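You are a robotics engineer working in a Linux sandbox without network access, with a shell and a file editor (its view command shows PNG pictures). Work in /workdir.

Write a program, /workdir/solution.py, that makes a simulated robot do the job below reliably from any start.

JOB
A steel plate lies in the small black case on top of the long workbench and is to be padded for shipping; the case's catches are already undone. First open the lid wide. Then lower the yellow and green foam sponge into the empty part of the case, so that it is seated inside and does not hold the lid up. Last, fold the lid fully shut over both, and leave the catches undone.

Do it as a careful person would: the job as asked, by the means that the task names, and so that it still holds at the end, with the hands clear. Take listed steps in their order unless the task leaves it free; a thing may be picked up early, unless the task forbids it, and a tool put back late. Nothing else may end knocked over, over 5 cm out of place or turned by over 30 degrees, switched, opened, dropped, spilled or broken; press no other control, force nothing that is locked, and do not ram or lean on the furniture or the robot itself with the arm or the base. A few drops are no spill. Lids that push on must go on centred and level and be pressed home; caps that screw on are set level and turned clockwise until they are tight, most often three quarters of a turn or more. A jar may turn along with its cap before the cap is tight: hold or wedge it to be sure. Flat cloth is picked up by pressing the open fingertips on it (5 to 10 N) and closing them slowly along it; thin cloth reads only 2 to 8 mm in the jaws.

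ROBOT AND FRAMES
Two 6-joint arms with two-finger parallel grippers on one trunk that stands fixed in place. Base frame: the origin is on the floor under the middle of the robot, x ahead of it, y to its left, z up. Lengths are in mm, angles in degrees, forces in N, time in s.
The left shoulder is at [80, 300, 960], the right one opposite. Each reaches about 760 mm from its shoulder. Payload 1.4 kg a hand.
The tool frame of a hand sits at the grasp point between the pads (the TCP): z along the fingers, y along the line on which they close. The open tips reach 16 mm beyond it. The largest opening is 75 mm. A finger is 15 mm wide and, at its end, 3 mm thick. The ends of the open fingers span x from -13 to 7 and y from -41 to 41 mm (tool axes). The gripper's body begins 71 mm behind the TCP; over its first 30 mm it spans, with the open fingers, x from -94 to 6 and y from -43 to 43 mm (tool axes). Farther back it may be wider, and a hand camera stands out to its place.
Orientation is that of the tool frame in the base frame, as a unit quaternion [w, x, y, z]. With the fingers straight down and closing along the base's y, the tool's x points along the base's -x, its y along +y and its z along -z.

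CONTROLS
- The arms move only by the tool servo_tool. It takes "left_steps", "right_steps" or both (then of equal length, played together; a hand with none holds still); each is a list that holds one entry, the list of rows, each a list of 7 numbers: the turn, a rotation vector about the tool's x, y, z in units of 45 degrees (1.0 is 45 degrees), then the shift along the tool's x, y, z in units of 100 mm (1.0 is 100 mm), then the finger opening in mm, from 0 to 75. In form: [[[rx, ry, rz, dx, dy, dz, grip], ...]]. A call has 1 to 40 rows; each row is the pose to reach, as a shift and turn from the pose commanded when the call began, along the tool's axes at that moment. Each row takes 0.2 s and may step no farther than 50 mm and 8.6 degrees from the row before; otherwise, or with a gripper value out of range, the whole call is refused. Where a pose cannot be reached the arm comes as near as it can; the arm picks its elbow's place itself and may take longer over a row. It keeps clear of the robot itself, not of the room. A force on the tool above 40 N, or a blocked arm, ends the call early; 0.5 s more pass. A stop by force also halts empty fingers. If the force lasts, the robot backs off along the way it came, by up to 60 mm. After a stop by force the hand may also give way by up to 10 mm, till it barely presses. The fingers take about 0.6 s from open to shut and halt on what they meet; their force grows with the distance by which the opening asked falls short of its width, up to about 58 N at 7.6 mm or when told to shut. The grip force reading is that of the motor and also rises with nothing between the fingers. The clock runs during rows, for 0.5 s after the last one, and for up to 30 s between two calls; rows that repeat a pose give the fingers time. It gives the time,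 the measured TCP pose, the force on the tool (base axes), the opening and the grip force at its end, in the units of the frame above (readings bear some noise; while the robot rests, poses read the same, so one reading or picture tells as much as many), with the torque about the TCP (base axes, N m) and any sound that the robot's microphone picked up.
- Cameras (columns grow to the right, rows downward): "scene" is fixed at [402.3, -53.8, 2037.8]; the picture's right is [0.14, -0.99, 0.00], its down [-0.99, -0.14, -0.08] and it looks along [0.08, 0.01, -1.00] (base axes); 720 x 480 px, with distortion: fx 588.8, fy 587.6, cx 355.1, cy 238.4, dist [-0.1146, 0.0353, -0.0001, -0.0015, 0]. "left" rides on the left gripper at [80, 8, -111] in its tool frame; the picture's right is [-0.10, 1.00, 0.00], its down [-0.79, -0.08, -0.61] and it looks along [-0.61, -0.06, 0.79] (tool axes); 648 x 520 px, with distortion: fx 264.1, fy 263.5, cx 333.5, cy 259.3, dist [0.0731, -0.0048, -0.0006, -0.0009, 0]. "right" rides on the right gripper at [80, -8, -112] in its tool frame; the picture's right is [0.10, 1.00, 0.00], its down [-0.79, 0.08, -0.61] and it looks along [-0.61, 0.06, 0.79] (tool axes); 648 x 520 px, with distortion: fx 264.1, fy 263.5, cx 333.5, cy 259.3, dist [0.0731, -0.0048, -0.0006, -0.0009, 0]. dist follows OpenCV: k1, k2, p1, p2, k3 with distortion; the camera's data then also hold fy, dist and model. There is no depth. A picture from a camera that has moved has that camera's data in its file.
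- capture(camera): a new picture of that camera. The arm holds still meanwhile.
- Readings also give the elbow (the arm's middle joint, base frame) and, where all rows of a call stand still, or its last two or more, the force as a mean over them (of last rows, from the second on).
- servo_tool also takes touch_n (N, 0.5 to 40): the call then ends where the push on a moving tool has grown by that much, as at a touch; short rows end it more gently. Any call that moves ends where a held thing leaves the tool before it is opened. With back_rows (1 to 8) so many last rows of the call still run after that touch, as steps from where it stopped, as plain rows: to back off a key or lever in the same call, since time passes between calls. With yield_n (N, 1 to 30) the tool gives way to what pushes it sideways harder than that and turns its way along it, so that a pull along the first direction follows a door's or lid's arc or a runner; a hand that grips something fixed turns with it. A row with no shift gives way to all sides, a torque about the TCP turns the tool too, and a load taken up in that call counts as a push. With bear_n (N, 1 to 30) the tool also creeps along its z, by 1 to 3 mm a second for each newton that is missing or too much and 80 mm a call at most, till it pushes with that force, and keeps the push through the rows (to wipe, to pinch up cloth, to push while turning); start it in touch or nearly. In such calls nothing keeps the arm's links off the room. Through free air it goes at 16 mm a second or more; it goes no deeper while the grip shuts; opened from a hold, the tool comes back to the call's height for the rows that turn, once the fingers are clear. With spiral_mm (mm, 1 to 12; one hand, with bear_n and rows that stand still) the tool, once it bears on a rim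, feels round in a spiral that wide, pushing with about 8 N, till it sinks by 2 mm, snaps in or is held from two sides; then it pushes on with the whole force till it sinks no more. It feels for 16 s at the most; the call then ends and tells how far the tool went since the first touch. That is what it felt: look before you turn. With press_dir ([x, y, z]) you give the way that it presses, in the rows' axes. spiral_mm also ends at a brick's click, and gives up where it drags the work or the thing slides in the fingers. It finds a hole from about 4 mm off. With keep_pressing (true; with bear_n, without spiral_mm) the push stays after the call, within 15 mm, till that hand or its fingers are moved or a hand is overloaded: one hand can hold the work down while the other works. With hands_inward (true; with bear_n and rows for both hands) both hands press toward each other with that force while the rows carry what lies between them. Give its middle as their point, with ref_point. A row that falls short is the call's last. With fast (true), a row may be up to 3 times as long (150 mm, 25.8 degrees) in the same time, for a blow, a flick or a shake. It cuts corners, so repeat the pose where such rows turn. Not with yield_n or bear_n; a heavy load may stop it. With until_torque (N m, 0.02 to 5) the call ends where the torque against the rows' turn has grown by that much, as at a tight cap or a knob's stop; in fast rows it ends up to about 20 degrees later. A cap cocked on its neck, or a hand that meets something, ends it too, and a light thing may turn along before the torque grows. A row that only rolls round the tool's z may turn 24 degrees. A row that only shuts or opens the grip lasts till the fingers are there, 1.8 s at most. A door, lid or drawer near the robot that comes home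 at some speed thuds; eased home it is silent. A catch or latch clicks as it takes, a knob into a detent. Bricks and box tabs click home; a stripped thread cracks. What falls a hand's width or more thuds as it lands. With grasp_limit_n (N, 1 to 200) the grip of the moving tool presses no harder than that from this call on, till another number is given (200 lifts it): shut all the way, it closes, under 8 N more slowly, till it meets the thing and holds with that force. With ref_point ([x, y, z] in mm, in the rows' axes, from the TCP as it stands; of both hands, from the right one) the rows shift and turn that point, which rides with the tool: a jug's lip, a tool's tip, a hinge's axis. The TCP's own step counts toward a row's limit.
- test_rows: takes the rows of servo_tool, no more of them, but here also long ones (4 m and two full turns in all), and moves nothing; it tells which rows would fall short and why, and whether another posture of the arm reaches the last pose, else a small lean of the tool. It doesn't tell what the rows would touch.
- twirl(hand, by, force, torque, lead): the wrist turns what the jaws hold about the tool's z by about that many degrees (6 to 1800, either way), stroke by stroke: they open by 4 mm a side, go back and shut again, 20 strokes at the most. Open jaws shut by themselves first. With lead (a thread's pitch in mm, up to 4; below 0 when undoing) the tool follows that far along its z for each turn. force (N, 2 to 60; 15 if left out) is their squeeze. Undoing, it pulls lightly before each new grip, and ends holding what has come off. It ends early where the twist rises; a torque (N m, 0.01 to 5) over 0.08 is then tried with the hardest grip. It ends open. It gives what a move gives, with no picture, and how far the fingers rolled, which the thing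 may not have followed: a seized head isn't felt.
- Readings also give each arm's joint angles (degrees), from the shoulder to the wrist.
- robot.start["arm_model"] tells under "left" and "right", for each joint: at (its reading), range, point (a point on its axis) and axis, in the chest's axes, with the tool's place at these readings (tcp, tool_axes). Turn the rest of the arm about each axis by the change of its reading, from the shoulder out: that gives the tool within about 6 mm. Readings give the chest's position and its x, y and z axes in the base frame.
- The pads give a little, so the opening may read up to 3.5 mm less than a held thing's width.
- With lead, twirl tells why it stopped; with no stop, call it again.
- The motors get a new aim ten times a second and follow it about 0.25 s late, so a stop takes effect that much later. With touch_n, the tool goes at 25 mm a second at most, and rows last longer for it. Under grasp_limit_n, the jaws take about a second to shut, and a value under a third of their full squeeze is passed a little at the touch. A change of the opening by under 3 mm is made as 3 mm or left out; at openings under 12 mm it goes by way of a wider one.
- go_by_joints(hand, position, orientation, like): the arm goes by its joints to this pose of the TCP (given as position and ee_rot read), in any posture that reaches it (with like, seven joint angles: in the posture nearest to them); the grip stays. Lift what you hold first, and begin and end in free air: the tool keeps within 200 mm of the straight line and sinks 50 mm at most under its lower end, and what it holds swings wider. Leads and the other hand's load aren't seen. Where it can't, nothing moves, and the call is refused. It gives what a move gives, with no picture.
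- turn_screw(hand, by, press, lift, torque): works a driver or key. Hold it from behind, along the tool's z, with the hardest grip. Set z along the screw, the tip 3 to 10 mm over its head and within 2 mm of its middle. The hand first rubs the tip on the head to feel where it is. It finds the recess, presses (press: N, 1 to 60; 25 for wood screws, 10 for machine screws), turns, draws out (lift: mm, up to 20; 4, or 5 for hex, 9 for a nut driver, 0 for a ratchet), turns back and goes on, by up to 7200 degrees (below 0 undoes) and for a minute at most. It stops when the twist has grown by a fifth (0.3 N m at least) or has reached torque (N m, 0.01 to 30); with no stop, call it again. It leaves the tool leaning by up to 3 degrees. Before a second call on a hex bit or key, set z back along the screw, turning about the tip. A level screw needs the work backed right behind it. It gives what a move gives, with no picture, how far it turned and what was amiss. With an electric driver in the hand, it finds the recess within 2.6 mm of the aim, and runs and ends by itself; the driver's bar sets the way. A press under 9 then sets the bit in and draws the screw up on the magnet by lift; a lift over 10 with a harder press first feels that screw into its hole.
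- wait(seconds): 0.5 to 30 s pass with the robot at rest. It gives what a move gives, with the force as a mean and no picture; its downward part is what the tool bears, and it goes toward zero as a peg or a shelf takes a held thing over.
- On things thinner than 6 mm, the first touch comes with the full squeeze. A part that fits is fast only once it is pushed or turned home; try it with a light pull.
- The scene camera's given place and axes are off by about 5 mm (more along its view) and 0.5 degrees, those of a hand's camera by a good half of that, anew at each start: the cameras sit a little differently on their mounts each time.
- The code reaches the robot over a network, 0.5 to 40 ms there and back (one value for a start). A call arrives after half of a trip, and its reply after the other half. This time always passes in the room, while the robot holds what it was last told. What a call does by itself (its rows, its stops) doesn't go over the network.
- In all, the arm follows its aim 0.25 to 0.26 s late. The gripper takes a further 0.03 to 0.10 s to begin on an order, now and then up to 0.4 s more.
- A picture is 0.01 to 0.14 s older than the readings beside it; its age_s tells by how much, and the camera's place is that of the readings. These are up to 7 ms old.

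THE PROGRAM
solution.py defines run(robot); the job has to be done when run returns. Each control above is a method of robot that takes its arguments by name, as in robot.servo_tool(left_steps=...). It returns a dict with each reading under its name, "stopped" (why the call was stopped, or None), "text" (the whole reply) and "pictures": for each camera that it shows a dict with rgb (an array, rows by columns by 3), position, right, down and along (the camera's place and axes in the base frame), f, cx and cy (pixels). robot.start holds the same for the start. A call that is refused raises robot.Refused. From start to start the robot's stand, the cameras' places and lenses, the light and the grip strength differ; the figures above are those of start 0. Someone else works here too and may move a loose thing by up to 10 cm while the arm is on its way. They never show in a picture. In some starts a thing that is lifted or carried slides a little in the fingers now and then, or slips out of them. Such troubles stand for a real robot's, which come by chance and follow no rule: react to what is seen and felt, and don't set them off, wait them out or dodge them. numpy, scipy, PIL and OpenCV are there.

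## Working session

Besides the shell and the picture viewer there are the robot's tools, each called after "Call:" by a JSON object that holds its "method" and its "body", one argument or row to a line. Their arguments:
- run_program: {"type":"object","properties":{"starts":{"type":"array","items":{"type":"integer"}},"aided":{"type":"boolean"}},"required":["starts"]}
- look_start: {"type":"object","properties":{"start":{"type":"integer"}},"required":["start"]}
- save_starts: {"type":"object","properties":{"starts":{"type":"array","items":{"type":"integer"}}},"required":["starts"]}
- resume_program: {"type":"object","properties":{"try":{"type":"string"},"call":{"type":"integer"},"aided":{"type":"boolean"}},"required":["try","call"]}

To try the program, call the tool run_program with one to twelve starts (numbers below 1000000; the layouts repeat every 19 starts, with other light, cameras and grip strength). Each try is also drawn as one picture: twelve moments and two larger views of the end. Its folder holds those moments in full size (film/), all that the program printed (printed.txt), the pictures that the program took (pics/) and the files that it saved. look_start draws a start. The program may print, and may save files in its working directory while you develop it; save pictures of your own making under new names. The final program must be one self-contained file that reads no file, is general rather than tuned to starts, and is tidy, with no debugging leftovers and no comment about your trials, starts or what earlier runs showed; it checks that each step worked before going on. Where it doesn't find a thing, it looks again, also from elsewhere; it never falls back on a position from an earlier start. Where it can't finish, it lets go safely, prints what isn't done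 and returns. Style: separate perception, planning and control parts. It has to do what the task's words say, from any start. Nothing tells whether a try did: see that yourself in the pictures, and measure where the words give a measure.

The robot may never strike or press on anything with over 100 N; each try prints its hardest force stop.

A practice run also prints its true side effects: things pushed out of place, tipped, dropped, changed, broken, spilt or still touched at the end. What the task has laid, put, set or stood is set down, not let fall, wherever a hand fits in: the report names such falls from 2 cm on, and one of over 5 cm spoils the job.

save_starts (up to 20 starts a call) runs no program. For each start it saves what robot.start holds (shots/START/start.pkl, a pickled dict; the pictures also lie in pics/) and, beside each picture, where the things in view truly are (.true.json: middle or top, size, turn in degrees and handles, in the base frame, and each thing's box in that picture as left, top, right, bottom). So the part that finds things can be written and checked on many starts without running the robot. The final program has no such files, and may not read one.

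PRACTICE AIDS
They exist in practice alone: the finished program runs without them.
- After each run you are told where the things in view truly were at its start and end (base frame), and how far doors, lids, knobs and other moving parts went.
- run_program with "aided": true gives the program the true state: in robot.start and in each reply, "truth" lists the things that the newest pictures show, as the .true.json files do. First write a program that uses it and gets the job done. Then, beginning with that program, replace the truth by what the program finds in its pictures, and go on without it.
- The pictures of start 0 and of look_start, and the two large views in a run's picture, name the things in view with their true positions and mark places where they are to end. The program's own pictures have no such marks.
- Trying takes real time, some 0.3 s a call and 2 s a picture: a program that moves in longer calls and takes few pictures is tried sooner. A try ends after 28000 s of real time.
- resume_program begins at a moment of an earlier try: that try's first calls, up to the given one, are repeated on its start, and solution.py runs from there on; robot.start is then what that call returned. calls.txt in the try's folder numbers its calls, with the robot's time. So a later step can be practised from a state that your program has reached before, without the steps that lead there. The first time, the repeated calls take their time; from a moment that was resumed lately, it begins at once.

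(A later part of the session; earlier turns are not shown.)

```bash
cd /workdir/dev; cat a_geom.py b_shapes.py b_percep.py
```

```text
"""Opens the small case, beds the sponge in its empty part and shuts the lid again.

Lengths are in mm, angles in degrees, forces in N. Poses are 4 x 4 matrices.
The case's frame lies in the middle of its hinge: x along the hinge, y toward the handle, z up.
"""
import cv2
import numpy as np
from scipy.spatial import ConvexHull
from scipy.spatial.transform import Rotation

# ======================================================================================
# Geometry
# ======================================================================================

X, Y, Z = np.eye(3)
inverse = np.linalg.inv
norm = np.linalg.norm


def unit(vector):
    return np.asarray(vector, float) / norm(vector)


def frame(axes=np.eye(3), origin=(0, 0, 0)):
    pose = np.eye(4)
    pose[:3, :3], pose[:3, 3] = axes, origin
    return pose


def shift(x, y, z):
    return frame(origin=(x, y, z))


def turn(axis, degrees):
    return frame(cv2.Rodrigues(np.asarray(axis, float) * np.radians(degrees))[0])


def turn_vector(pose):
    return np.degrees(Rotation.from_matrix(pose[:3, :3]).as_rotvec())


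def apply(pose, points):
    return np.asarray(points, float) @ pose[:3, :3].T + pose[:3, 3]


def blend(start, end, share):
    """The pose that lies this share of the way from start to end."""
    step = inverse(start) @ end
    return start @ shift(*share * step[:3, 3]) @ turn(turn_vector(step), share)


def heading(direction):
    return np.degrees(np.arctan2(direction[1], direction[0]))


def aim(azimuth, tilt, roll=0.0):
    """Fingers that lean from straight down by tilt toward azimuth, rolled about their own axis."""
    return turn(Z, azimuth) @ turn(Y, 180 - tilt) @ turn(Z, roll)


class Solid:
    """A convex body, given by its corners."""

    def __init__(self, corners):
        self.corners = np.array(corners, float)
        hull = ConvexHull(self.corners)
        self.planes = hull.equations
        self.edges = np.array([(face, other, *np.delete(hull.simplices[face], i))
                               for face, others in enumerate(hull.neighbors)
                               for i, other in enumerate(others) if face < other])

    def outline(self, pose, eye, pitch):
        """Points along the silhouette seen from eye, pitch radians apart, and the outward direction at each."""
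        eye = apply(inverse(pose), eye)
        facing = self.planes[:, :3] @ eye + self.planes[:, 3] > 0
        rim = self.edges[facing[self.edges[:, 0]] != facing[self.edges[:, 1]]]
        points, normals = [np.zeros((0, 3))], [np.zeros((0, 3))]
        for a, b in zip(self.corners[rim[:, 2]], self.corners[rim[:, 3]]):
            count = int(norm(unit(a - eye) - unit(b - eye)) / pitch + 0.6)
            if count:
                normal = unit(np.cross(a - eye, b - eye))
                share = (np.arange(count) + 0.5) / count
                share = share * norm(a - eye) / (share * norm(a - eye) + (1 - share) * norm(b - eye))
                points.append(a + share[:, None] * (b - a))
                normals.append(np.tile(normal * np.sign(normal @ (a - self.corners.mean(0))), (count, 1)))
        return apply(pose, np.vstack(points)), np.vstack(normals) @ pose[:3, :3].T

    def covers(self, pose, eye, points, margin=0.0):
        """For each point, whether the line of sight to it passes through this body."""
        eye = apply(inverse(pose), eye)
        slope = (apply(inverse(pose), points) - eye) @ self.planes[:, :3].T
        cut = (margin - self.planes[:, :3] @ eye - self.planes[:, 3]) / np.where(abs(slope) < 1e-9, 1e-9, slope)
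        return np.where(slope < 0, cut, 0).max(1) < np.where(slope >= 0, cut, 1e9).min(1)


def box(xs, ys, zs):
    return Solid([(x, y, z) for x in xs for y in ys for z in zs])


def slab(xs, ys, radius, profile):
    """A plate with rounded corners; profile lists the inset and the height of its layers."""
    middles = [(xs[1] - radius, ys[1] - radius), (xs[0] + radius, ys[1] - radius),
               (xs[0] + radius, ys[0] + radius), (xs[1] - radius, ys[0] + radius)]
    return Solid([(x + (radius - inset) * np.cos(angle), y + (radius - inset) * np.sin(angle), height)
                  for quarter, (x, y) in enumerate(middles)
                  for angle in np.radians(90 * quarter + np.linspace(0, 90, 4))
                  for inset, height in profile])


# ======================================================================================
# The things and the hand
# ======================================================================================

HALF_WIDTH, DEPTH = 150.0, 220.0  # of the case
LID_THICKNESS, BASE_HEIGHT, INNER_HEIGHT = 22.0, 38.0, 33.0
LID_WIDE_OPEN = 105.0
RIM_HEIGHT = 958.0  # over the floor, on a workbench; the pictures refine it
LID = slab((-HALF_WIDTH, HALF_WIDTH), (0.5, DEPTH - 0.5), 14.5,
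           [(8, 2.3), (2.3, 4.6), (0, 10.3), (0, 13.5), (2.6, 19.9), (9, 22.5)])
BASE = slab((-HALF_WIDTH, HALF_WIDTH), (1, DEPTH - 1), 19.5, [(3, -BASE_HEIGHT), (0, 3 - BASE_HEIGHT), (0, 0)])
HANDLE = Solid([(x, 247.5 + 5.8 * np.cos(angle), -15 + 7.8 * np.sin(angle))
                for x in (-50, 50) for angle in np.radians(np.arange(0, 360, 45))])
FITTINGS = ([box((x - 9, x + 9), (219, 256), (-22, -7)) for x in (-56, 56)]  # the handle's bends
            + [box((x - 20, x + 20), (219, 262), (-12, 14)) for x in (-99, 99)])  # the undone catches
WALL = 5.0
WALLS = ([box((x, x + WALL), (0, DEPTH), (-BASE_HEIGHT, 0)) for x in (-HALF_WIDTH, HALF_WIDTH - WALL)]
         + [box((-HALF_WIDTH, HALF_WIDTH), (y, y + WALL), (-BASE_HEIGHT, 0)) for y in (0, DEPTH - WALL)])

SPONGE_HALF = np.array([45.0, 30.0, 16.0])
SPONGE = slab((-45, 45), (-30, 30), 7, [(2, -16), (0, -14), (0, 16.5)])

FULL_OPENING, TIP_REACH = 75.0, 16.0


FINGER_SECTIONS = [(16, -4.7, 2.8), (10, -11.2, 3.0), (-8, -24.4, 6.8), (-45, -47.5, 21.4)]  # z, least x, thickness
FINGER_HALVES = [Solid([(x, y, z) for z, back, thickness in sections for x in (back, 5.7) for y in (0, thickness)])
                 for sections in (FINGER_SECTIONS[:3], FINGER_SECTIONS[2:])]
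FINGER_ROOT = box((-70, 9), (-1, 35), (-70, -43))
HAND_BODY = [box((-95, 6), (-70, 70), (-110, -66)), box((-85, 0), (-40, 40), (-200, -100))]


def hand_parts(pose, opening):
    """The ends of the fingers, and the rest of the hand."""
    sides = [pose @ np.diag([1, side, 1, 1]) @ shift(0, opening / 2, 0) for side in (-1, 1)]
    return ([(half, side) for side in sides for half in FINGER_HALVES],
            [(FINGER_ROOT, side) for side in sides] + [(part, pose) for part in HAND_BODY])


def case_parts(pose, lid_angle):
    return [(BASE, pose), (HANDLE, pose), (LID, pose @ turn(X, lid_angle))]


# ======================================================================================
# Perception
# ======================================================================================


class View:
    """A picture with its camera, and the hands that may stand in the way."""

    def __init__(self, picture, hands=(), offset=0):
        self.rgb, self.hands = picture["rgb"], hands
        axes = np.transpose([picture["right"], picture["down"], picture["along"]])
        self.pose = frame(Rotation.from_matrix(axes).as_matrix(), picture["position"] + offset)
        self.eye = self.pose[:3, 3]
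        self.focal = np.array([picture["f"], picture.get("fy", picture["f"])])
        self.centre = np.array([picture["cx"], picture["cy"]])
        self.distortion = np.array(picture.get("dist", np.zeros(5)), float)
        self.tones = cv2.GaussianBlur(np.log(self.rgb.astype(np.float32) + 12), (0, 0), 0.7)

    def project(self, points):
        local = apply(inverse(self.pose), points)
        x, y = np.moveaxis(local[..., :2] / np.maximum(local[..., 2:], 1e-3), -1, 0)
        k1, k2, p1, p2, k3 = self.distortion
        r2 = np.minimum(x * x + y * y, 4.0)
        gain = 1 + r2 * (k1 + r2 * (k2 + r2 * k3))
        return self.centre + self.focal * np.stack([x * gain + 2 * p1 * x * y + p2 * (r2 + 2 * x * x),
                                                    y * gain + 2 * p2 * x * y + p1 * (r2 + 2 * y * y)], -1)

    def ray(self, pixel):
        matrix = np.array([[self.focal[0], 0, self.centre[0]], [0, self.focal[1], self.centre[1]], [0, 0, 1]])
        x, y = cv2.undistortPoints(np.array([[pixel]], float), matrix, self.distortion)[0, 0]
        return self.pose[:3, :3] @ unit((x, y, 1))

    def meets(self, pixel, height):
        """Where the line of sight through a pixel comes to this height."""
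        ray = self.ray(pixel)
        return self.eye + ray * (height - self.eye[2]) / ray[2]

    def draw(self, solid, pose):
        mask = np.zeros(self.rgb.shape[:2], np.uint8)
        corners = np.clip(self.project(apply(pose, solid.corners)), -3000, 3000)
        return cv2.fillConvexPoly(mask, cv2.convexHull(np.int32(corners.round())), 1) > 0

    def shows(self, points):
        """For each point, whether it lies in the picture and clear of the hands."""
        pixels = self.project(points)
        seen = ((pixels > 6) & (pixels < np.array(self.rgb.shape[1::-1]) - 7)).all(-1)
        for solid, pose in self.hands:
            seen &= ~solid.covers(pose, self.eye, points, 2.5)
        return seen

    @staticmethod
    def sample(image, pixels):
        pixels = np.clip(pixels, -1e4, 1e4).astype(np.float32)
        return cv2.remap(image, pixels[..., 0], pixels[..., 1], cv2.INTER_LINEAR, borderMode=cv2.BORDER_REPLICATE)


def dark_edges(view, pixels):
    """How much each place on these outward lines looks like the end of something black."""
    tones = view.sample(view.tones, pixels)
    change = tones[:, 6:] - tones[:, :-6]
    brighter = change.mean(2)
    return np.maximum(brighter, 0) + norm(change - brighter[..., None], axis=2) * (brighter > -0.15)


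def silhouette(view, parts, others):
    """The visible outline of the parts: its points, their outward directions and the part of each."""
    found = []
    for index, (solid, pose) in enumerate(parts):
        points, normals = solid.outline(pose, view.eye, 5 / view.focal[0])
        seen = view.shows(points)
        for other, place in parts[:index] + parts[index + 1:]:
            seen &= ~other.covers(place, view.eye, points + 1.5 * normals)
        for other, place in others:
            seen &= ~other.covers(place, view.eye, points, 1.5)
        found.append((points[seen], normals[seen], np.full(seen.sum(), index)))
    return [np.concatenate(column) for column in zip(*found)]


def fit_outline(view, model, doubts, edges, reach):
    """Adjusts the numbers that model(numbers) -> (parts, things in the way) takes till its outline lies on the edges.

    doubts are their expected sizes, reach is the first search distance in pixels.
    Returns the numbers and the share of the outline that was matched.
    """
    doubts = np.array(doubts, float)
    numbers, matched = np.zeros(len(doubts)), 0.0
    for reach in np.geomspace(reach, 2, 8).round():
        parts, others = model(numbers)
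        points, normals, owners = silhouette(view, parts, others)
        if len(points) < 12:
            return numbers, 0.0
        pixels = view.project(points)
        outward = view.project(points + 0.5 * normals) - pixels
        outward /= norm(outward, axis=1, keepdims=True) + 1e-9
        offsets = np.arange(-reach - 1.5, reach + 1.6, 0.5)
        strengths = edges(view, pixels[:, None] + offsets[:, None] * outward[:, None])
        offsets = offsets[3:-3]
        best = np.argmax(np.minimum(strengths, 0.7 + 0.2 * strengths) * np.exp(-0.3 * (offsets / reach) ** 2), 1)
        misses, strength = offsets[best], strengths[np.arange(len(best)), best]

        jacobian = np.zeros((len(points), len(numbers)))
        for column, nudge in enumerate(0.1 * np.eye(len(numbers))):
            for index, ((_, before), (_, after)) in enumerate(zip(parts, model(numbers + nudge)[0])):
                own = owners == index
                moved = view.project(apply(after @ inverse(before), points[own])) - pixels[own]
                jacobian[own, column] = (moved * outward[own]).sum(1) / 0.1

        step = np.zeros(len(numbers))
        for scale in np.geomspace(reach, max(0.8, reach / 8), 8):
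            weights = (np.clip(strength / 0.4, 0, 1) / (1 + ((misses - jacobian @ step) / scale) ** 2)) ** 2
            weights /= 4 * max(1, scale) ** 2
            step = np.linalg.solve(jacobian.T @ (jacobian * weights[:, None]) + np.diag(doubts ** -2),
                                   jacobian.T @ (weights * misses) - numbers / doubts ** 2)
        numbers = numbers + step
        matched = np.mean((abs(misses - jacobian @ step) < 1.5) & (strength > 0.2))
    return numbers, matched


def nudged(pose, numbers, pivot):
    """The pose shifted by the first three numbers and turned about pivot by the next three."""
    return shift(*(pivot + numbers[:3])) @ turn(numbers[3:6], 1) @ shift(*-pivot) @ pose


def fit_case(view, guess, lid_angle, pivot, doubts, reach, others=()):
    """The case's pose, its lid's angle and the share of its outline that was matched."""
    def model(numbers):
        pose = nudged(guess, numbers, pivot)
        return case_parts(pose, lid_angle + numbers[6]), [(fitting, pose) for fitting in FITTINGS] + list(others)

    numbers, matched = fit_outline(view, model, doubts, dark_edges, reach)
    return nudged(guess, numbers, pivot), lid_angle + numbers[6], matched


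def fit_mount(picture, pose, opening):
    """How far a hand's camera sits from its given place (tool axes), judged by the fingers that it shows."""
    offset, matched = fit_outline(View(picture), lambda numbers: hand_parts(pose @ shift(*-numbers), opening),
                                  (3.5, 3.5, 3.5), dark_edges, 20)
    return offset, matched


def top_view(view, image, pose, xs, ys):
    """The image resampled on a grid in the x-y plane of pose; rows go with y."""
    return view.sample(image, view.project(apply(pose, np.dstack(np.broadcast_arrays(xs, ys[:, None], 0.0)))))


def dark_rectangles(view):
    """Poses on the bench at which something dark of the case's size may lie; the likeliest first."""
    pitch = 5.0
    xs, ys = np.arange(100, 1000, pitch), np.arange(-700, 700, pitch)
    bench = top_view(view, view.tones.mean(2), shift(0, 0, RIM_HEIGHT - 8), xs, ys)
    grid = np.dstack(np.broadcast_arrays(*np.ogrid[-230:231:pitch, -230:231:pitch][::-1], 0.0))
    yaws, scores = range(0, 180, 6), []
    for yaw in yaws:
        local = apply(turn(Z, -yaw), grid)[..., :2]
        beyond = abs(local) - (HALF_WIDTH, DEPTH / 2)
        contrasts = []
        for axis, sign in ((0, -1), (0, 1), (1, -1), (1, 1)):
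            band = (beyond[..., 1 - axis] < -10) & (sign * local[..., axis] > 0) & (abs(beyond[..., axis]) < 36)
            outer, inner = band & (beyond[..., axis] > 6), band & (beyond[..., axis] < 0)
            contrasts.append(cv2.filter2D(bench, -1, np.float32(outer / outer.sum() - inner / inner.sum())))
        scores.append(np.min(contrasts, 0) + np.mean(contrasts, 0))
    scores = np.array(scores)
    for _ in range(4):
        layer, row, column = np.unravel_index(scores.argmax(), scores.shape)
        yield shift(xs[column], ys[row], RIM_HEIGHT) @ turn(Z, yaws[layer])
        scores[:, np.hypot(xs - xs[column], ys[:, None] - ys[row]) < 80] = -np.inf


def find_case(view):
    """The pose of the shut case in a picture from above, or None."""
    def handle_tone(case):
        strip = top_view(view, view.tones.mean(2), case @ shift(0, 0, -14), np.arange(-45, 46, 5), np.arange(238, 264, 2))
        return strip.mean(1).min()

    for middle in dark_rectangles(view):
        sides = [follow_case(view, middle @ turn(Z, flip) @ shift(0, -DEPTH / 2, 0), 0.0) for flip in (0, 180)]
        sides = [side for side in sides if side is not None]
        if sides:
            return min(sides + [sides[0] @ shift(0, DEPTH, 0) @ turn(Z, 180)], key=handle_tone)
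    return None


def follow_case(view, guess, lid_angle):
    """The pose of the case, standing level near guess, in a picture from above, or None."""
    middle = apply(guess, (0, DEPTH / 2, 0))
    case, _, matched = fit_case(view, guess, lid_angle, middle, (15, 15, 1, 0.01, 0.01, 4, 0.01), 12)
    return case if matched > 0.62 else None


def empty_span(view, case):
    """From where to where along the hinge the open case shows its black floor rather than the plate, or None."""
    xs = np.arange(WALL - HALF_WIDTH, HALF_WIDTH - WALL + 1, 2)
    floor = top_view(view, view.tones.mean(2), case @ shift(0, 0, -21), xs, np.arange(50, 180, 4))
    profile = np.median(floor, 0)
    steps = [(profile[i:i + 45].mean() - profile[i - 45:i].mean(), i) for i in range(45, len(xs) - 45)]
    rise, edge = max(steps, key=lambda step: abs(step[0]))
    if abs(rise) < 0.15:
        return None
    return (xs[0], xs[edge]) if rise > 0 else (xs[edge], xs[-1])


def sponge_colour(view):
    """A map that is about 1 on the sponge's green and yellow and about 0 on wood, steel, plastic and shadow."""
    rgb = cv2.GaussianBlur(view.rgb.astype(np.float32), (0, 0), 0.7)
    cast = np.exp(np.median(view.tones[::6, ::6] - view.tones[::6, ::6, 1:2], axis=(0, 1)))
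    excess = 2 * rgb[..., 1] - (rgb[..., 0] + rgb[..., 2]) * 2 / (cast[0] + cast[2])
    return np.float32(2.4 * excess / max(np.percentile(rgb[::6, ::6, 1], 80), 90))


def fit_sponge(view, guess, doubts, others=(), reach=20):
    """The sponge's pose and the share of its outline that was matched."""
    colour = np.clip(sponge_colour(view), 0, 0.8)

    def edges(_, pixels):
        level = view.sample(colour, pixels)
        return np.maximum(level[:, :-6] - level[:, 6:], 0)

    def model(numbers):
        return [(SPONGE, nudged(guess, numbers, guess[:3, 3]))], list(others)

    numbers, matched = fit_outline(view, model, doubts, edges, reach)
    return nudged(guess, numbers, guess[:3, 3]), matched


def sponge_guesses(view, height, near, within):
    """Poses of a sponge, lying flat with its middle at this height, that cover a patch of its colour; best first."""
    count, patches, stats, middles = cv2.connectedComponentsWithStats(np.uint8(sponge_colour(view) > 0.5))
    guesses = []
    for index in range(1, count):
        ray = view.ray(middles[index])
        if stats[index, cv2.CC_STAT_AREA] < 150 or ray[2] > -0.1:
            continue
        middle = view.eye + ray * (height - view.eye[2]) / ray[2]
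        if norm(middle[:2] - near[:2]) > within:
            continue
        for yaw in range(0, 180, 15):
            pose = shift(*middle) @ turn(Z, yaw)
            drawn = view.draw(SPONGE, pose)
            pose = shift(*middle - view.meets(np.argwhere(drawn).mean(0)[::-1], height)) @ pose
            drawn = view.draw(SPONGE, pose)
            guesses.append(((drawn & (patches == index)).sum() / (drawn | (patches == index)).sum(), pose))
    return sorted(guesses, key=lambda guess: -guess[0])


def find_sponge(view, height, near, within, doubts, reach):
    """The pose of the sponge, its middle at about this height, or None."""
    guesses = [pose for overlap, pose in sponge_guesses(view, height, near, within)[:3] if overlap > 0.45]
    sponge, matched = max((fit_sponge(view, guess, doubts, reach=reach) for guess in guesses),
                          key=lambda fit: fit[1], default=(None, 0))
    return sponge if matched > 0.55 else None
```

```bash
cd /workdir/dev; cat c_plan.py c_chain.py d_ctrl.py e_job.py z_dbg.py
```

```text
# ======================================================================================
# Planning
# ======================================================================================

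PARKED = {"left": shift(270, 400, 1015) @ aim(0, 15), "right": shift(270, -400, 1015) @ aim(0, 15)}

HOOK_OPENING = 50.0
HOOK_TIP = np.array([0.0, HOOK_OPENING / 2, TIP_REACH])  # the leading edge of the lower fingertip
FORK_WIDE, FORK_NARROW, FORK_DEPTH, FORK_RADIUS = 58.0, 31.0, 35.0, 185.0
CARRY_CLEARANCE = 11.0  # of the sponge over the rim


def raised(pose, height):
    return shift(0, 0, height) @ pose


def hook_pose(case, y, z, lid_angle=0.0):
    """The left hand, one finger over the other, with the lower tip at (0, y, z) of the lid."""
    return frame(case[:3, :3], apply(case @ turn(X, lid_angle), (0, y, z))) @ aim(-90, 55, -90) @ shift(*-HOOK_TIP)


def fork_pose(case, lid_angle, depth, z=LID_THICKNESS / 2 + 1):
    """The right hand with a finger on either face of the lid, the tips this deep in from its near side."""
    tips = case @ turn(X, lid_angle) @ shift(depth - HALF_WIDTH, FORK_RADIUS, z)
    return tips @ aim(0, 84, -90) @ shift(0, 0, -TIP_REACH)


def fork_arc(case, start, end, depth):
    return [fork_pose(case, angle, depth) for angle in np.linspace(start, end, int(abs(end - start) / 2) + 2)[1:]]


def sponge_grip(tilt):
    """The tool in the sponge's frame: across its width, short of its middle, the tips well above what it lies on."""
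    return shift(-20, 0, 11.5) @ aim(0, tilt)


def hover(grasp, back, up):
    return shift(*unit(grasp[:3, 2] * (1, 1, 0)) * -back + Z * up) @ grasp


def bed_pose(case, span):
    """Where the sponge is to lie: on the floor in the middle of the empty span, toward the front."""
    return case @ shift(np.mean(span), 143, SPONGE_HALF[2] - INNER_HEIGHT) @ turn(Z, -90)


def facing(sponge, direction):
    """The same sponge, its x axis turned end for end if that brings it nearer to direction."""
    return sponge if sponge[:3, 0] @ direction > 0 else sponge @ turn(Z, 180)


def choose_tilt(chain, sponge, bed):
    """The steepest lean of the hand with which the arm comfortably reaches both the sponge and its bed."""
    def ease(tilt):
        grip = sponge_grip(tilt)
        return min(chain.ease(raised(place @ grip, up)) for place in (sponge, bed) for up in (0, 50))

    tilts = (30, 35, 40, 44, 48)
    return next((tilt for tilt in tilts if ease(tilt) > 30), max(tilts, key=ease))


def is_seated(sponge, case, span):
    """Whether the sponge's outline lies wholly over the empty part of the floor."""
    corners = apply(inverse(case) @ sponge, SPONGE.corners)[:, :2]
    return bool((corners > (span[0] - 3, WALL - 3)).all() and (corners < (span[1] + 3, DEPTH - WALL + 3)).all())


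class Chain:
    """Kinematics and springiness of one arm."""

    STIFFNESS = np.radians([80.0, 80.0, 80.0, 10.0, 10.0, 10.0])  # N m per degree
    FRICTION = np.array([0.3, 0.8, 0.8, 0.12, 0.08, 0.08])  # N m

    def __init__(self, model, chest):
        self.used = [i for i, axis in enumerate(model["axis"]) if norm(axis) > 0.5]
        self.home = np.array(model["at"])[self.used]
        self.limits = np.array(model["range"])[self.used]
        self.points = apply(chest, np.array(model["point"])[self.used])
        self.axes = np.array([chest[:3, :3] @ unit(model["axis"][i]) for i in self.used])
        self.tool = chest @ frame(Rotation.from_matrix(np.transpose(model["tool_axes"])).as_matrix(), model["tcp"])

    def forward(self, joints):
        """The tool's pose, and a point and the direction of each joint's axis."""
        pose, points, axes = np.eye(4), [], []
        for point, axis, angle in zip(self.points, self.axes, joints - self.home):
            points.append(apply(pose, point))
            axes.append(pose[:3, :3] @ axis)
            step = turn(axis, angle)
            step[:3, 3] = point - step[:3, :3] @ point
            pose = pose @ step
        return pose @ self.tool, np.array(points), np.array(axes)

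    def solve(self, target, joints):
        """The joint angles that come nearest to target, and by how much they miss it."""
        for _ in range(60):
            pose, points, axes = self.forward(joints)
            miss = np.r_[target[:3, 3] - pose[:3, 3], 200 * np.radians(turn_vector(target @ inverse(pose)))]
            if norm(miss) < 0.05:
                break
            jacobian = np.vstack([np.cross(axes, pose[:3, 3] - points).T, 200 * axes.T])
            step = np.degrees(jacobian.T @ np.linalg.solve(jacobian @ jacobian.T + 25 * np.eye(6), miss))
            joints = np.clip(joints + step * min(1, 15 / max(abs(step).max(), 1e-9)), *self.limits.T)
        return joints, norm(miss)

    def ease(self, target):
        """How many degrees the joints stay from their limits at target; below 0 if it is out of reach."""
        start = self.home.copy()
        start[:4] = self.home[0] - heading(target[:3, 3] - self.points[0]) + heading(self.tool[:3, 3] - self.points[0]), 35, 90, 30
        joints, miss = self.solve(target, start)
        return -miss if miss > 0.5 else min((joints - self.limits[:, 0]).min(), (self.limits[:, 1] - joints).min())

    def levers(self, joints, point):
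        """The torque on each joint for each newton at a point of the tool."""
        pose, points, axes = self.forward(joints)
        return np.cross(axes, apply(pose, point) - points) / 1000

    def pushing(self, pose, force, point, joints):
        """The pose to command so that the soft arm, held at pose, pushes with force at point."""
        joints, _ = self.solve(pose, joints)
        return self.forward(joints + self.levers(joints, point) @ force / self.STIFFNESS)[0]

    def push(self, command, pose, point, joints):
        """The force at point that explains how far the arm stays behind its command."""
        aimed, reached = self.solve(command, joints)[0], self.solve(pose, joints)[0]
        torques = (aimed - reached) * self.STIFFNESS / self.FRICTION
        return np.linalg.lstsq(self.levers(reached, point) / self.FRICTION[:, None], torques, rcond=None)[0]


# ======================================================================================
# Control
# ======================================================================================


class Rig:
    """The robot with its newest readings."""

    def __init__(self, robot):
        self.robot = robot
        self.readings = dict(robot.start)
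        self.arms = {side: Arm(self, side) for side in ("left", "right")}

    def call(self, name, **arguments):
        reply = getattr(self.robot, name)(**arguments)
        self.readings.update(reply)
        return reply

    def view(self, camera):
        picture = self.call("capture", camera=camera)["pictures"][camera]
        hands = [part for arm in self.arms.values() for group in hand_parts(arm.pose, arm.opening) for part in group]
        return View(picture, hands, self.arms[camera].camera_offset(picture) if camera in self.arms else 0)


class Arm:
    """One arm. It keeps track of the pose last commanded, since rows are counted from there."""

    def __init__(self, rig, side):
        self.rig, self.side = rig, side
        chest = frame(np.transpose(rig.readings["chest axes"]), rig.readings["chest position"])
        self.chain = Chain(rig.readings["arm_model"][side], chest)
        self.command, self.grip = self.pose, min(self.opening, FULL_OPENING)
        self.mount, self.mount_matched = np.zeros(3), 0.5

    def reading(self, name):
        return self.rig.readings[f"{self.side}_{name}"]

    @property
    def pose(self):
        w, x, y, z = self.reading("ee_rot")
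        return frame(Rotation.from_quat([x, y, z, w]).as_matrix(), self.reading("position"))

    @property
    def joints(self):
        return np.array(self.reading("joint angles"))[self.chain.used]

    @property
    def opening(self):
        return self.reading("grip_width")

    def camera_offset(self, picture):
        """What to add to the given place of this hand's camera; it is measured till a picture shows the fingers well."""
        if self.mount_matched < 0.88:
            mount, matched = fit_mount(picture, self.pose, self.opening)
            if matched > self.mount_matched:
                self.mount, self.mount_matched = mount, matched
        return self.pose[:3, :3] @ self.mount

    def move(self, *waypoints, grip=None, step=25.0, swing=6.0, rest=0, **options):
        """Goes through the waypoints in rows of at most step mm and swing degrees. False if it was stopped."""
        poses, last = [], self.command
        for pose in waypoints:
            way = inverse(last) @ pose
            count = int(max(norm(way[:3, 3]) / step, norm(turn_vector(way)) / swing)) + 1
            poses += [blend(last, pose, (i + 1) / count) for i in range(count)]
            last = pose
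        poses += [last] * rest
        self.grip = self.grip if grip is None else float(grip)
        for first in range(0, len(poses), 40):
            batch = poses[first:first + 40]
            ways = [inverse(self.command) @ pose for pose in batch]
            rows = [np.r_[turn_vector(way) / 45, way[:3, 3] / 100, self.grip].tolist() for way in ways]
            reply = self.rig.call("servo_tool", **{f"{self.side}_steps": [rows]}, **options)
            if reply["stopped"] or any("out of reach" in name for name in reply):
                self.command = self.pose
                return False
            self.command = batch[-1]
        return True

    def glide(self, target, step=6.0, within=2.0, tries=4):
        """Goes to a pose nearby and takes out what the soft joints leave of the way."""
        for share in [1.0] + [0.8] * (tries - 1):
            miss = target[:3, 3] - self.pose[:3, 3]
            if share < 1 and norm(miss) < within:
                break
            if not self.move(frame(target[:3, :3], self.command[:3, 3] + share * miss), step=step, rest=1):
                return False
        return True

    def pushing(self, pose, force, point):
        return self.chain.pushing(pose, force, point, self.joints)

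    def push(self, point):
        return self.chain.push(self.command, self.pose, point, self.joints)


# ======================================================================================
# The job
# ======================================================================================

# What a fit may change: shift (mm), turn and lid angle (degrees); and how far it searches (pixels).
ROUGH = (18, 18, 12, 4, 4, 4, 0.01), 60
FINE = (5, 5, 5, 1.5, 1.5, 1.5, 0.01), 14
FINE_AND_LID = (5, 5, 5, 1.5, 1.5, 1.5, 5), 20


class Trouble(Exception):
    """A step could not be done."""


class Job:
    def __init__(self, robot):
        self.rig = Rig(robot)
        self.left, self.right = self.rig.arms["left"], self.rig.arms["right"]
        self.case = None  # as the scene camera has it
        self.forked_case = None  # as the right hand has it: each hand's readings are off in their own way
        self.span = None

    def sight_case(self, arm, guess, lid_angle, care, others=()):
        """The case and its lid's angle as this hand's camera shows them."""
        view, pivot, fits = self.rig.view(arm.side), arm.pose[:3, 3], []
        for offset in np.vstack([np.zeros(3), np.eye(3), -np.eye(3)]) * care[0][0]:
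            fits.append(fit_case(view, shift(*offset) @ guess, lid_angle, pivot, *care, others))
            if fits[-1][2] > 0.82:
                break
        case, lid_angle, matched = max(fits, key=lambda fit: fit[2])
        return (case, lid_angle) if matched > 0.6 else (None, None)

    def prepare(self):
        for arm in (self.left, self.right):
            arm.camera_offset(self.rig.robot.start["pictures"][arm.side])
            arm.move(raised(arm.command, max(0, 1010 - arm.pose[2, 3])), PARKED[arm.side], grip=FULL_OPENING)
            self.rig.view(arm.side)
        self.case = find_case(self.rig.view("scene"))

    def prise_lid(self, start):
        left = self.left
        left.move(self.case @ shift(0, 285, 80) @ aim(-90, 45), grip=HOOK_OPENING)
        case, _ = self.sight_case(left, self.case, 0, ROUGH)
        left.move(hook_pose(case, 255, 70), hook_pose(case, 235, 25), step=15)
        case, _ = self.sight_case(left, case, 0, FINE)
        left.move(hook_pose(case, 229, start + 12), step=6)
        left.glide(hook_pose(case, 226, start))
        def rep(): print('    tip', apply(inverse(case) @ left.pose, HOOK_TIP), 'felt', case[:3, :3].T @ left.push(HOOK_TIP))
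        rep()

        def pressed(y, z, angle, inward, upward):
            force = (case @ turn(X, angle))[:3, :3] @ (0, -inward, upward)
            return left.pushing(hook_pose(case, y, z, angle), force, HOOK_TIP)

        left.move(pressed(DEPTH, start, 0, 2, 0), pressed(DEPTH, start, 0, 4, 0), step=3); rep()
        left.move(*[pressed(DEPTH, z, 0, 4, 1.5) for z in np.arange(start, 8, 2)], step=3); rep()
        left.move(*[pressed(DEPTH - 3, 0, angle, 4, 2) for angle in range(2, 16)], step=5); rep()
        _, y, z = apply(inverse(case) @ left.pose, HOOK_TIP)
        return case, heading((y, z))

    def open_lid(self):
        left, right = self.left, self.right
        right.move(self.case @ shift(-250, 150, 110) @ aim(0, 80, -90), fork_pose(self.case, 15, -50), grip=FORK_WIDE)
        case, _ = self.sight_case(right, self.case, 0, ROUGH)
        hooked_case, angle = self.prise_lid(-8)
        case, angle = self.sight_case(right, case, angle, FINE_AND_LID)
        right.move(fork_pose(case, angle, -25), step=10)
        right.glide(fork_pose(case, angle, -10), within=3)
        case, angle = self.sight_case(right, case, angle, FINE_AND_LID)
        right.glide(fork_pose(case, angle, FORK_DEPTH), within=3)
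        right.move(right.command, grip=FORK_NARROW)
        left.move(hook_pose(hooked_case, 240, 50), hook_pose(hooked_case, 290, 80), step=10)
        left.move(PARKED["left"], grip=FULL_OPENING)
        right.move(*fork_arc(case, angle, 80, FORK_DEPTH), step=15)
        case, _ = self.sight_case(right, case, 80, FINE_AND_LID)
        right.move(*fork_arc(case, 80, LID_WIDE_OPEN, FORK_DEPTH), step=6)
        right.move(right.command, grip=FORK_WIDE, rest=1)
        self.forked_case = case

    def pick_sponge(self, sponge):
        left = self.left
        sponge = facing(sponge, unit(sponge[:3, 3] - left.chain.points[0]))
        tilt = choose_tilt(left.chain, sponge, bed_pose(self.case, self.span))
        print('    tilt', tilt)
        grip = sponge_grip(tilt)
        left.move(hover(sponge @ grip, 60, 70), grip=FULL_OPENING)
        seen = find_sponge(self.rig.view("left"), sponge[2, 3], sponge[:3, 3], 160, (15, 15, 15, 4, 4, 10), 25)
        sponge = facing(seen, sponge[:3, 0])
        left.move(hover(sponge @ grip, 15, 36), step=10)
        sponge, _ = fit_sponge(self.rig.view("left"), sponge, (8, 8, 8, 2, 2, 4))
        left.glide(hover(sponge @ grip, 5, 22), tries=1)
        left.glide(sponge @ grip)
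        sponge, _ = fit_sponge(self.rig.view("left"), sponge, (8, 8, 8, 2, 2, 4))
        print('    tool in sponge', apply(inverse(sponge), left.pose[:3, 3]))
        left.move(left.command, grip=0, rest=4, grasp_limit_n=10)
        return inverse(left.pose) @ sponge

    def place_sponge(self, held):
        left = self.left
        lift = INNER_HEIGHT + CARRY_CLEARANCE
        left.move(raised(left.command, 25), step=8)
        held = inverse(left.pose) @ fit_sponge(self.rig.view("left"), left.pose @ held, (6, 6, 6, 8, 8, 8))[0]

        def tool(case, x, y, up):
            bed = bed_pose(case, self.span)
            return shift(*case[:3, :3] @ (x - np.mean(self.span), y - 143, up)) @ bed @ inverse(held)

        x = np.mean(self.span)
        left.move(tool(self.case, -20, 335, lift), step=12, swing=4)
        case, _ = self.sight_case(left, self.case, LID_WIDE_OPEN, ROUGH, [(SPONGE, left.pose @ held)])
        left.glide(tool(case, -20, 325, lift), within=3)
        left.glide(tool(case, -25, 175, lift), step=10, tries=1)
        left.glide(tool(case, x, 143, lift), step=10, within=3)
        view = self.rig.view("left")
        held = inverse(left.pose) @ fit_sponge(view, left.pose @ held, (6, 6, 6, 8, 8, 8))[0]
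        left.move(tool(case, x, 143, 18), step=6)
        left.glide(tool(case, x, 143, -5), step=4, tries=1)
        print('    sponge in case', apply(inverse(case), (left.pose @ held)[:3, 3]), 'felt', left.push(np.zeros(3)))
        left.move(left.command, grip=FULL_OPENING, rest=2)
        left.move(tool(case, x, 143, 25), tool(case, x, 160, 60), step=8)
        left.move(tool(case, x, 300, 90), PARKED["left"])

    def bed_sponge(self):
        view = self.rig.view("scene")
        self.case = follow_case(view, self.case, LID_WIDE_OPEN)
        self.span = empty_span(view, self.case)
        sponge = find_sponge(view, RIM_HEIGHT - BASE_HEIGHT + 16, self.case[:3, 3], 600, (10, 10, 1, 0.01, 0.01, 10), 6)
        self.place_sponge(self.pick_sponge(sponge))
        view = self.rig.view("scene")
        self.case = follow_case(view, self.case, LID_WIDE_OPEN)
        sponge = find_sponge(view, RIM_HEIGHT - INNER_HEIGHT + 16, self.case[:3, 3], 600, (10, 10, 1, 0.01, 0.01, 10), 6)
        print('    seated', is_seated(sponge, self.case, self.span), apply(inverse(self.case), sponge[:3, 3]))

    def shut_lid(self):
        right = self.right
        case, _ = self.sight_case(right, self.forked_case, LID_WIDE_OPEN, FINE)
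        right.glide(fork_pose(case, LID_WIDE_OPEN, FORK_DEPTH), within=3)
        right.move(right.command, grip=FORK_NARROW)
        right.move(*fork_arc(case, LID_WIDE_OPEN, 14, FORK_DEPTH), step=10)
        case, angle = self.sight_case(right, case, 14, FINE_AND_LID)
        right.glide(fork_pose(case, 8, 16), step=4)
        case, angle = self.sight_case(right, case, 7, FINE_AND_LID)
        right.glide(fork_pose(case, 0, 13, FORK_NARROW / 2 + 6), step=3)
        right.move(shift(*case[:3, :3] @ (-22, 0, 0)) @ right.command, step=3)
        right.move(fork_pose(case, 10, -50), step=10, grip=FORK_WIDE)
        case, angle = self.sight_case(right, case, 0, FINE_AND_LID)
        right.move(self.case @ shift(-250, 150, 110) @ aim(0, 80, -90))


def run(robot):
    job = Job(robot)
    job.prepare()
    job.open_lid()
    job.bed_sponge()
    job.shut_lid()


import pickle
np.set_printoptions(precision=1, suppress=True, linewidth=170)
def _truth(reply):
    t = reply.get('truth')
    if not t: return ''
    if isinstance(t, dict): t = t.get('things', t)
    o = ''
    for x in t:
        if x['name'] == 'small socket case lid': o += f" lid={x['now']}"
        if x['name'] == 'small socket case' and 'centre' in x: o += f" case={x['centre']},{x['yaw']}"
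        if x['name'] == 'sponge' and 'centre' in x: o += f" sp={x['centre']},{x.get('yaw')}"
    return o.replace('.0', '')
def true_case(start):
    t = start['truth']
    if isinstance(t, dict): t = t['things']
    T = {x['name']: x for x in t if 'centre' in x}
    lid = T['small socket case lid']
    return shift(*lid['pivot']) @ turn(Z, heading(lid['axis'])), T
_call = Rig.call; _n = [0]; _state = {}
def call(self, name, **a):
    r = _call(self, name, **a); _n[0] += 1; self.last = r
    if r.get('stopped'): print('STOPPED', r['stopped'])
    for k in r:
        if 'reach' in k: print('REACH', k, r[k])
    if name == 'capture':
        pickle.dump(dict(self.readings), open(f'snap{_n[0]:03d}_{a["camera"]}.pkl', 'wb'))
    return r
Rig.call = call
_move = Arm.move
def move(self, *w, **k):
    ok = _move(self, *w, **k)
    e = self.pose @ inverse(self.command)
    print(f"#{_n[0]} t{self.rig.readings['t']:.1f} {self.side[0]} {self.pose[:3, 3]} err{self.pose[:3, 3] - self.command[:3, 3]} {norm(turn_vector(e)):.1f} g{self.opening}/{self.reading('finger_force')}" + _truth(self.rig.last))
    _state[round(self.rig.readings['t'], 1)] = {a.side: (a.command, a.grip) for a in self.rig.arms.values()}
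    pickle.dump(_state, open('state.pkl', 'wb'))
    return ok
Arm.move = move
def resume(rig, run):
    S = pickle.load(open(f'/workdir/runs/{run}/state.pkl', 'rb'))
    t = max(k for k in S if k <= rig.readings['t'] + .06)
    for a in rig.arms.values(): a.command, a.grip = S[t][a.side]
    _state.update({k: v for k, v in S.items() if k <= t})

def _wrap(name, show):
    f = globals()[name]
    def g(*a, **k):
        r = f(*a, **k); print('   ', name, show(r, *a)); return r
    globals()[name] = g
_wrap('fit_mount', lambda r, *a: f'{r[0]} {r[1]:.2f}')
_wrap('fit_case', lambda r, v, G, ang, piv, *a: f'{apply(r[0] @ inverse(G), piv) - piv} {turn_vector(r[0] @ inverse(G))} ang {r[1]:.1f} m {r[2]:.2f} pivot in case {apply(inverse(r[0]), piv)}')
_wrap('fit_sponge', lambda r, v, G, *a: f'{r[0][:3, 3]} d{r[0][:3, 3] - G[:3, 3]} rot {turn_vector(r[0])} m {r[1]:.2f}')
_wrap('empty_span', lambda r, *a: r)
```

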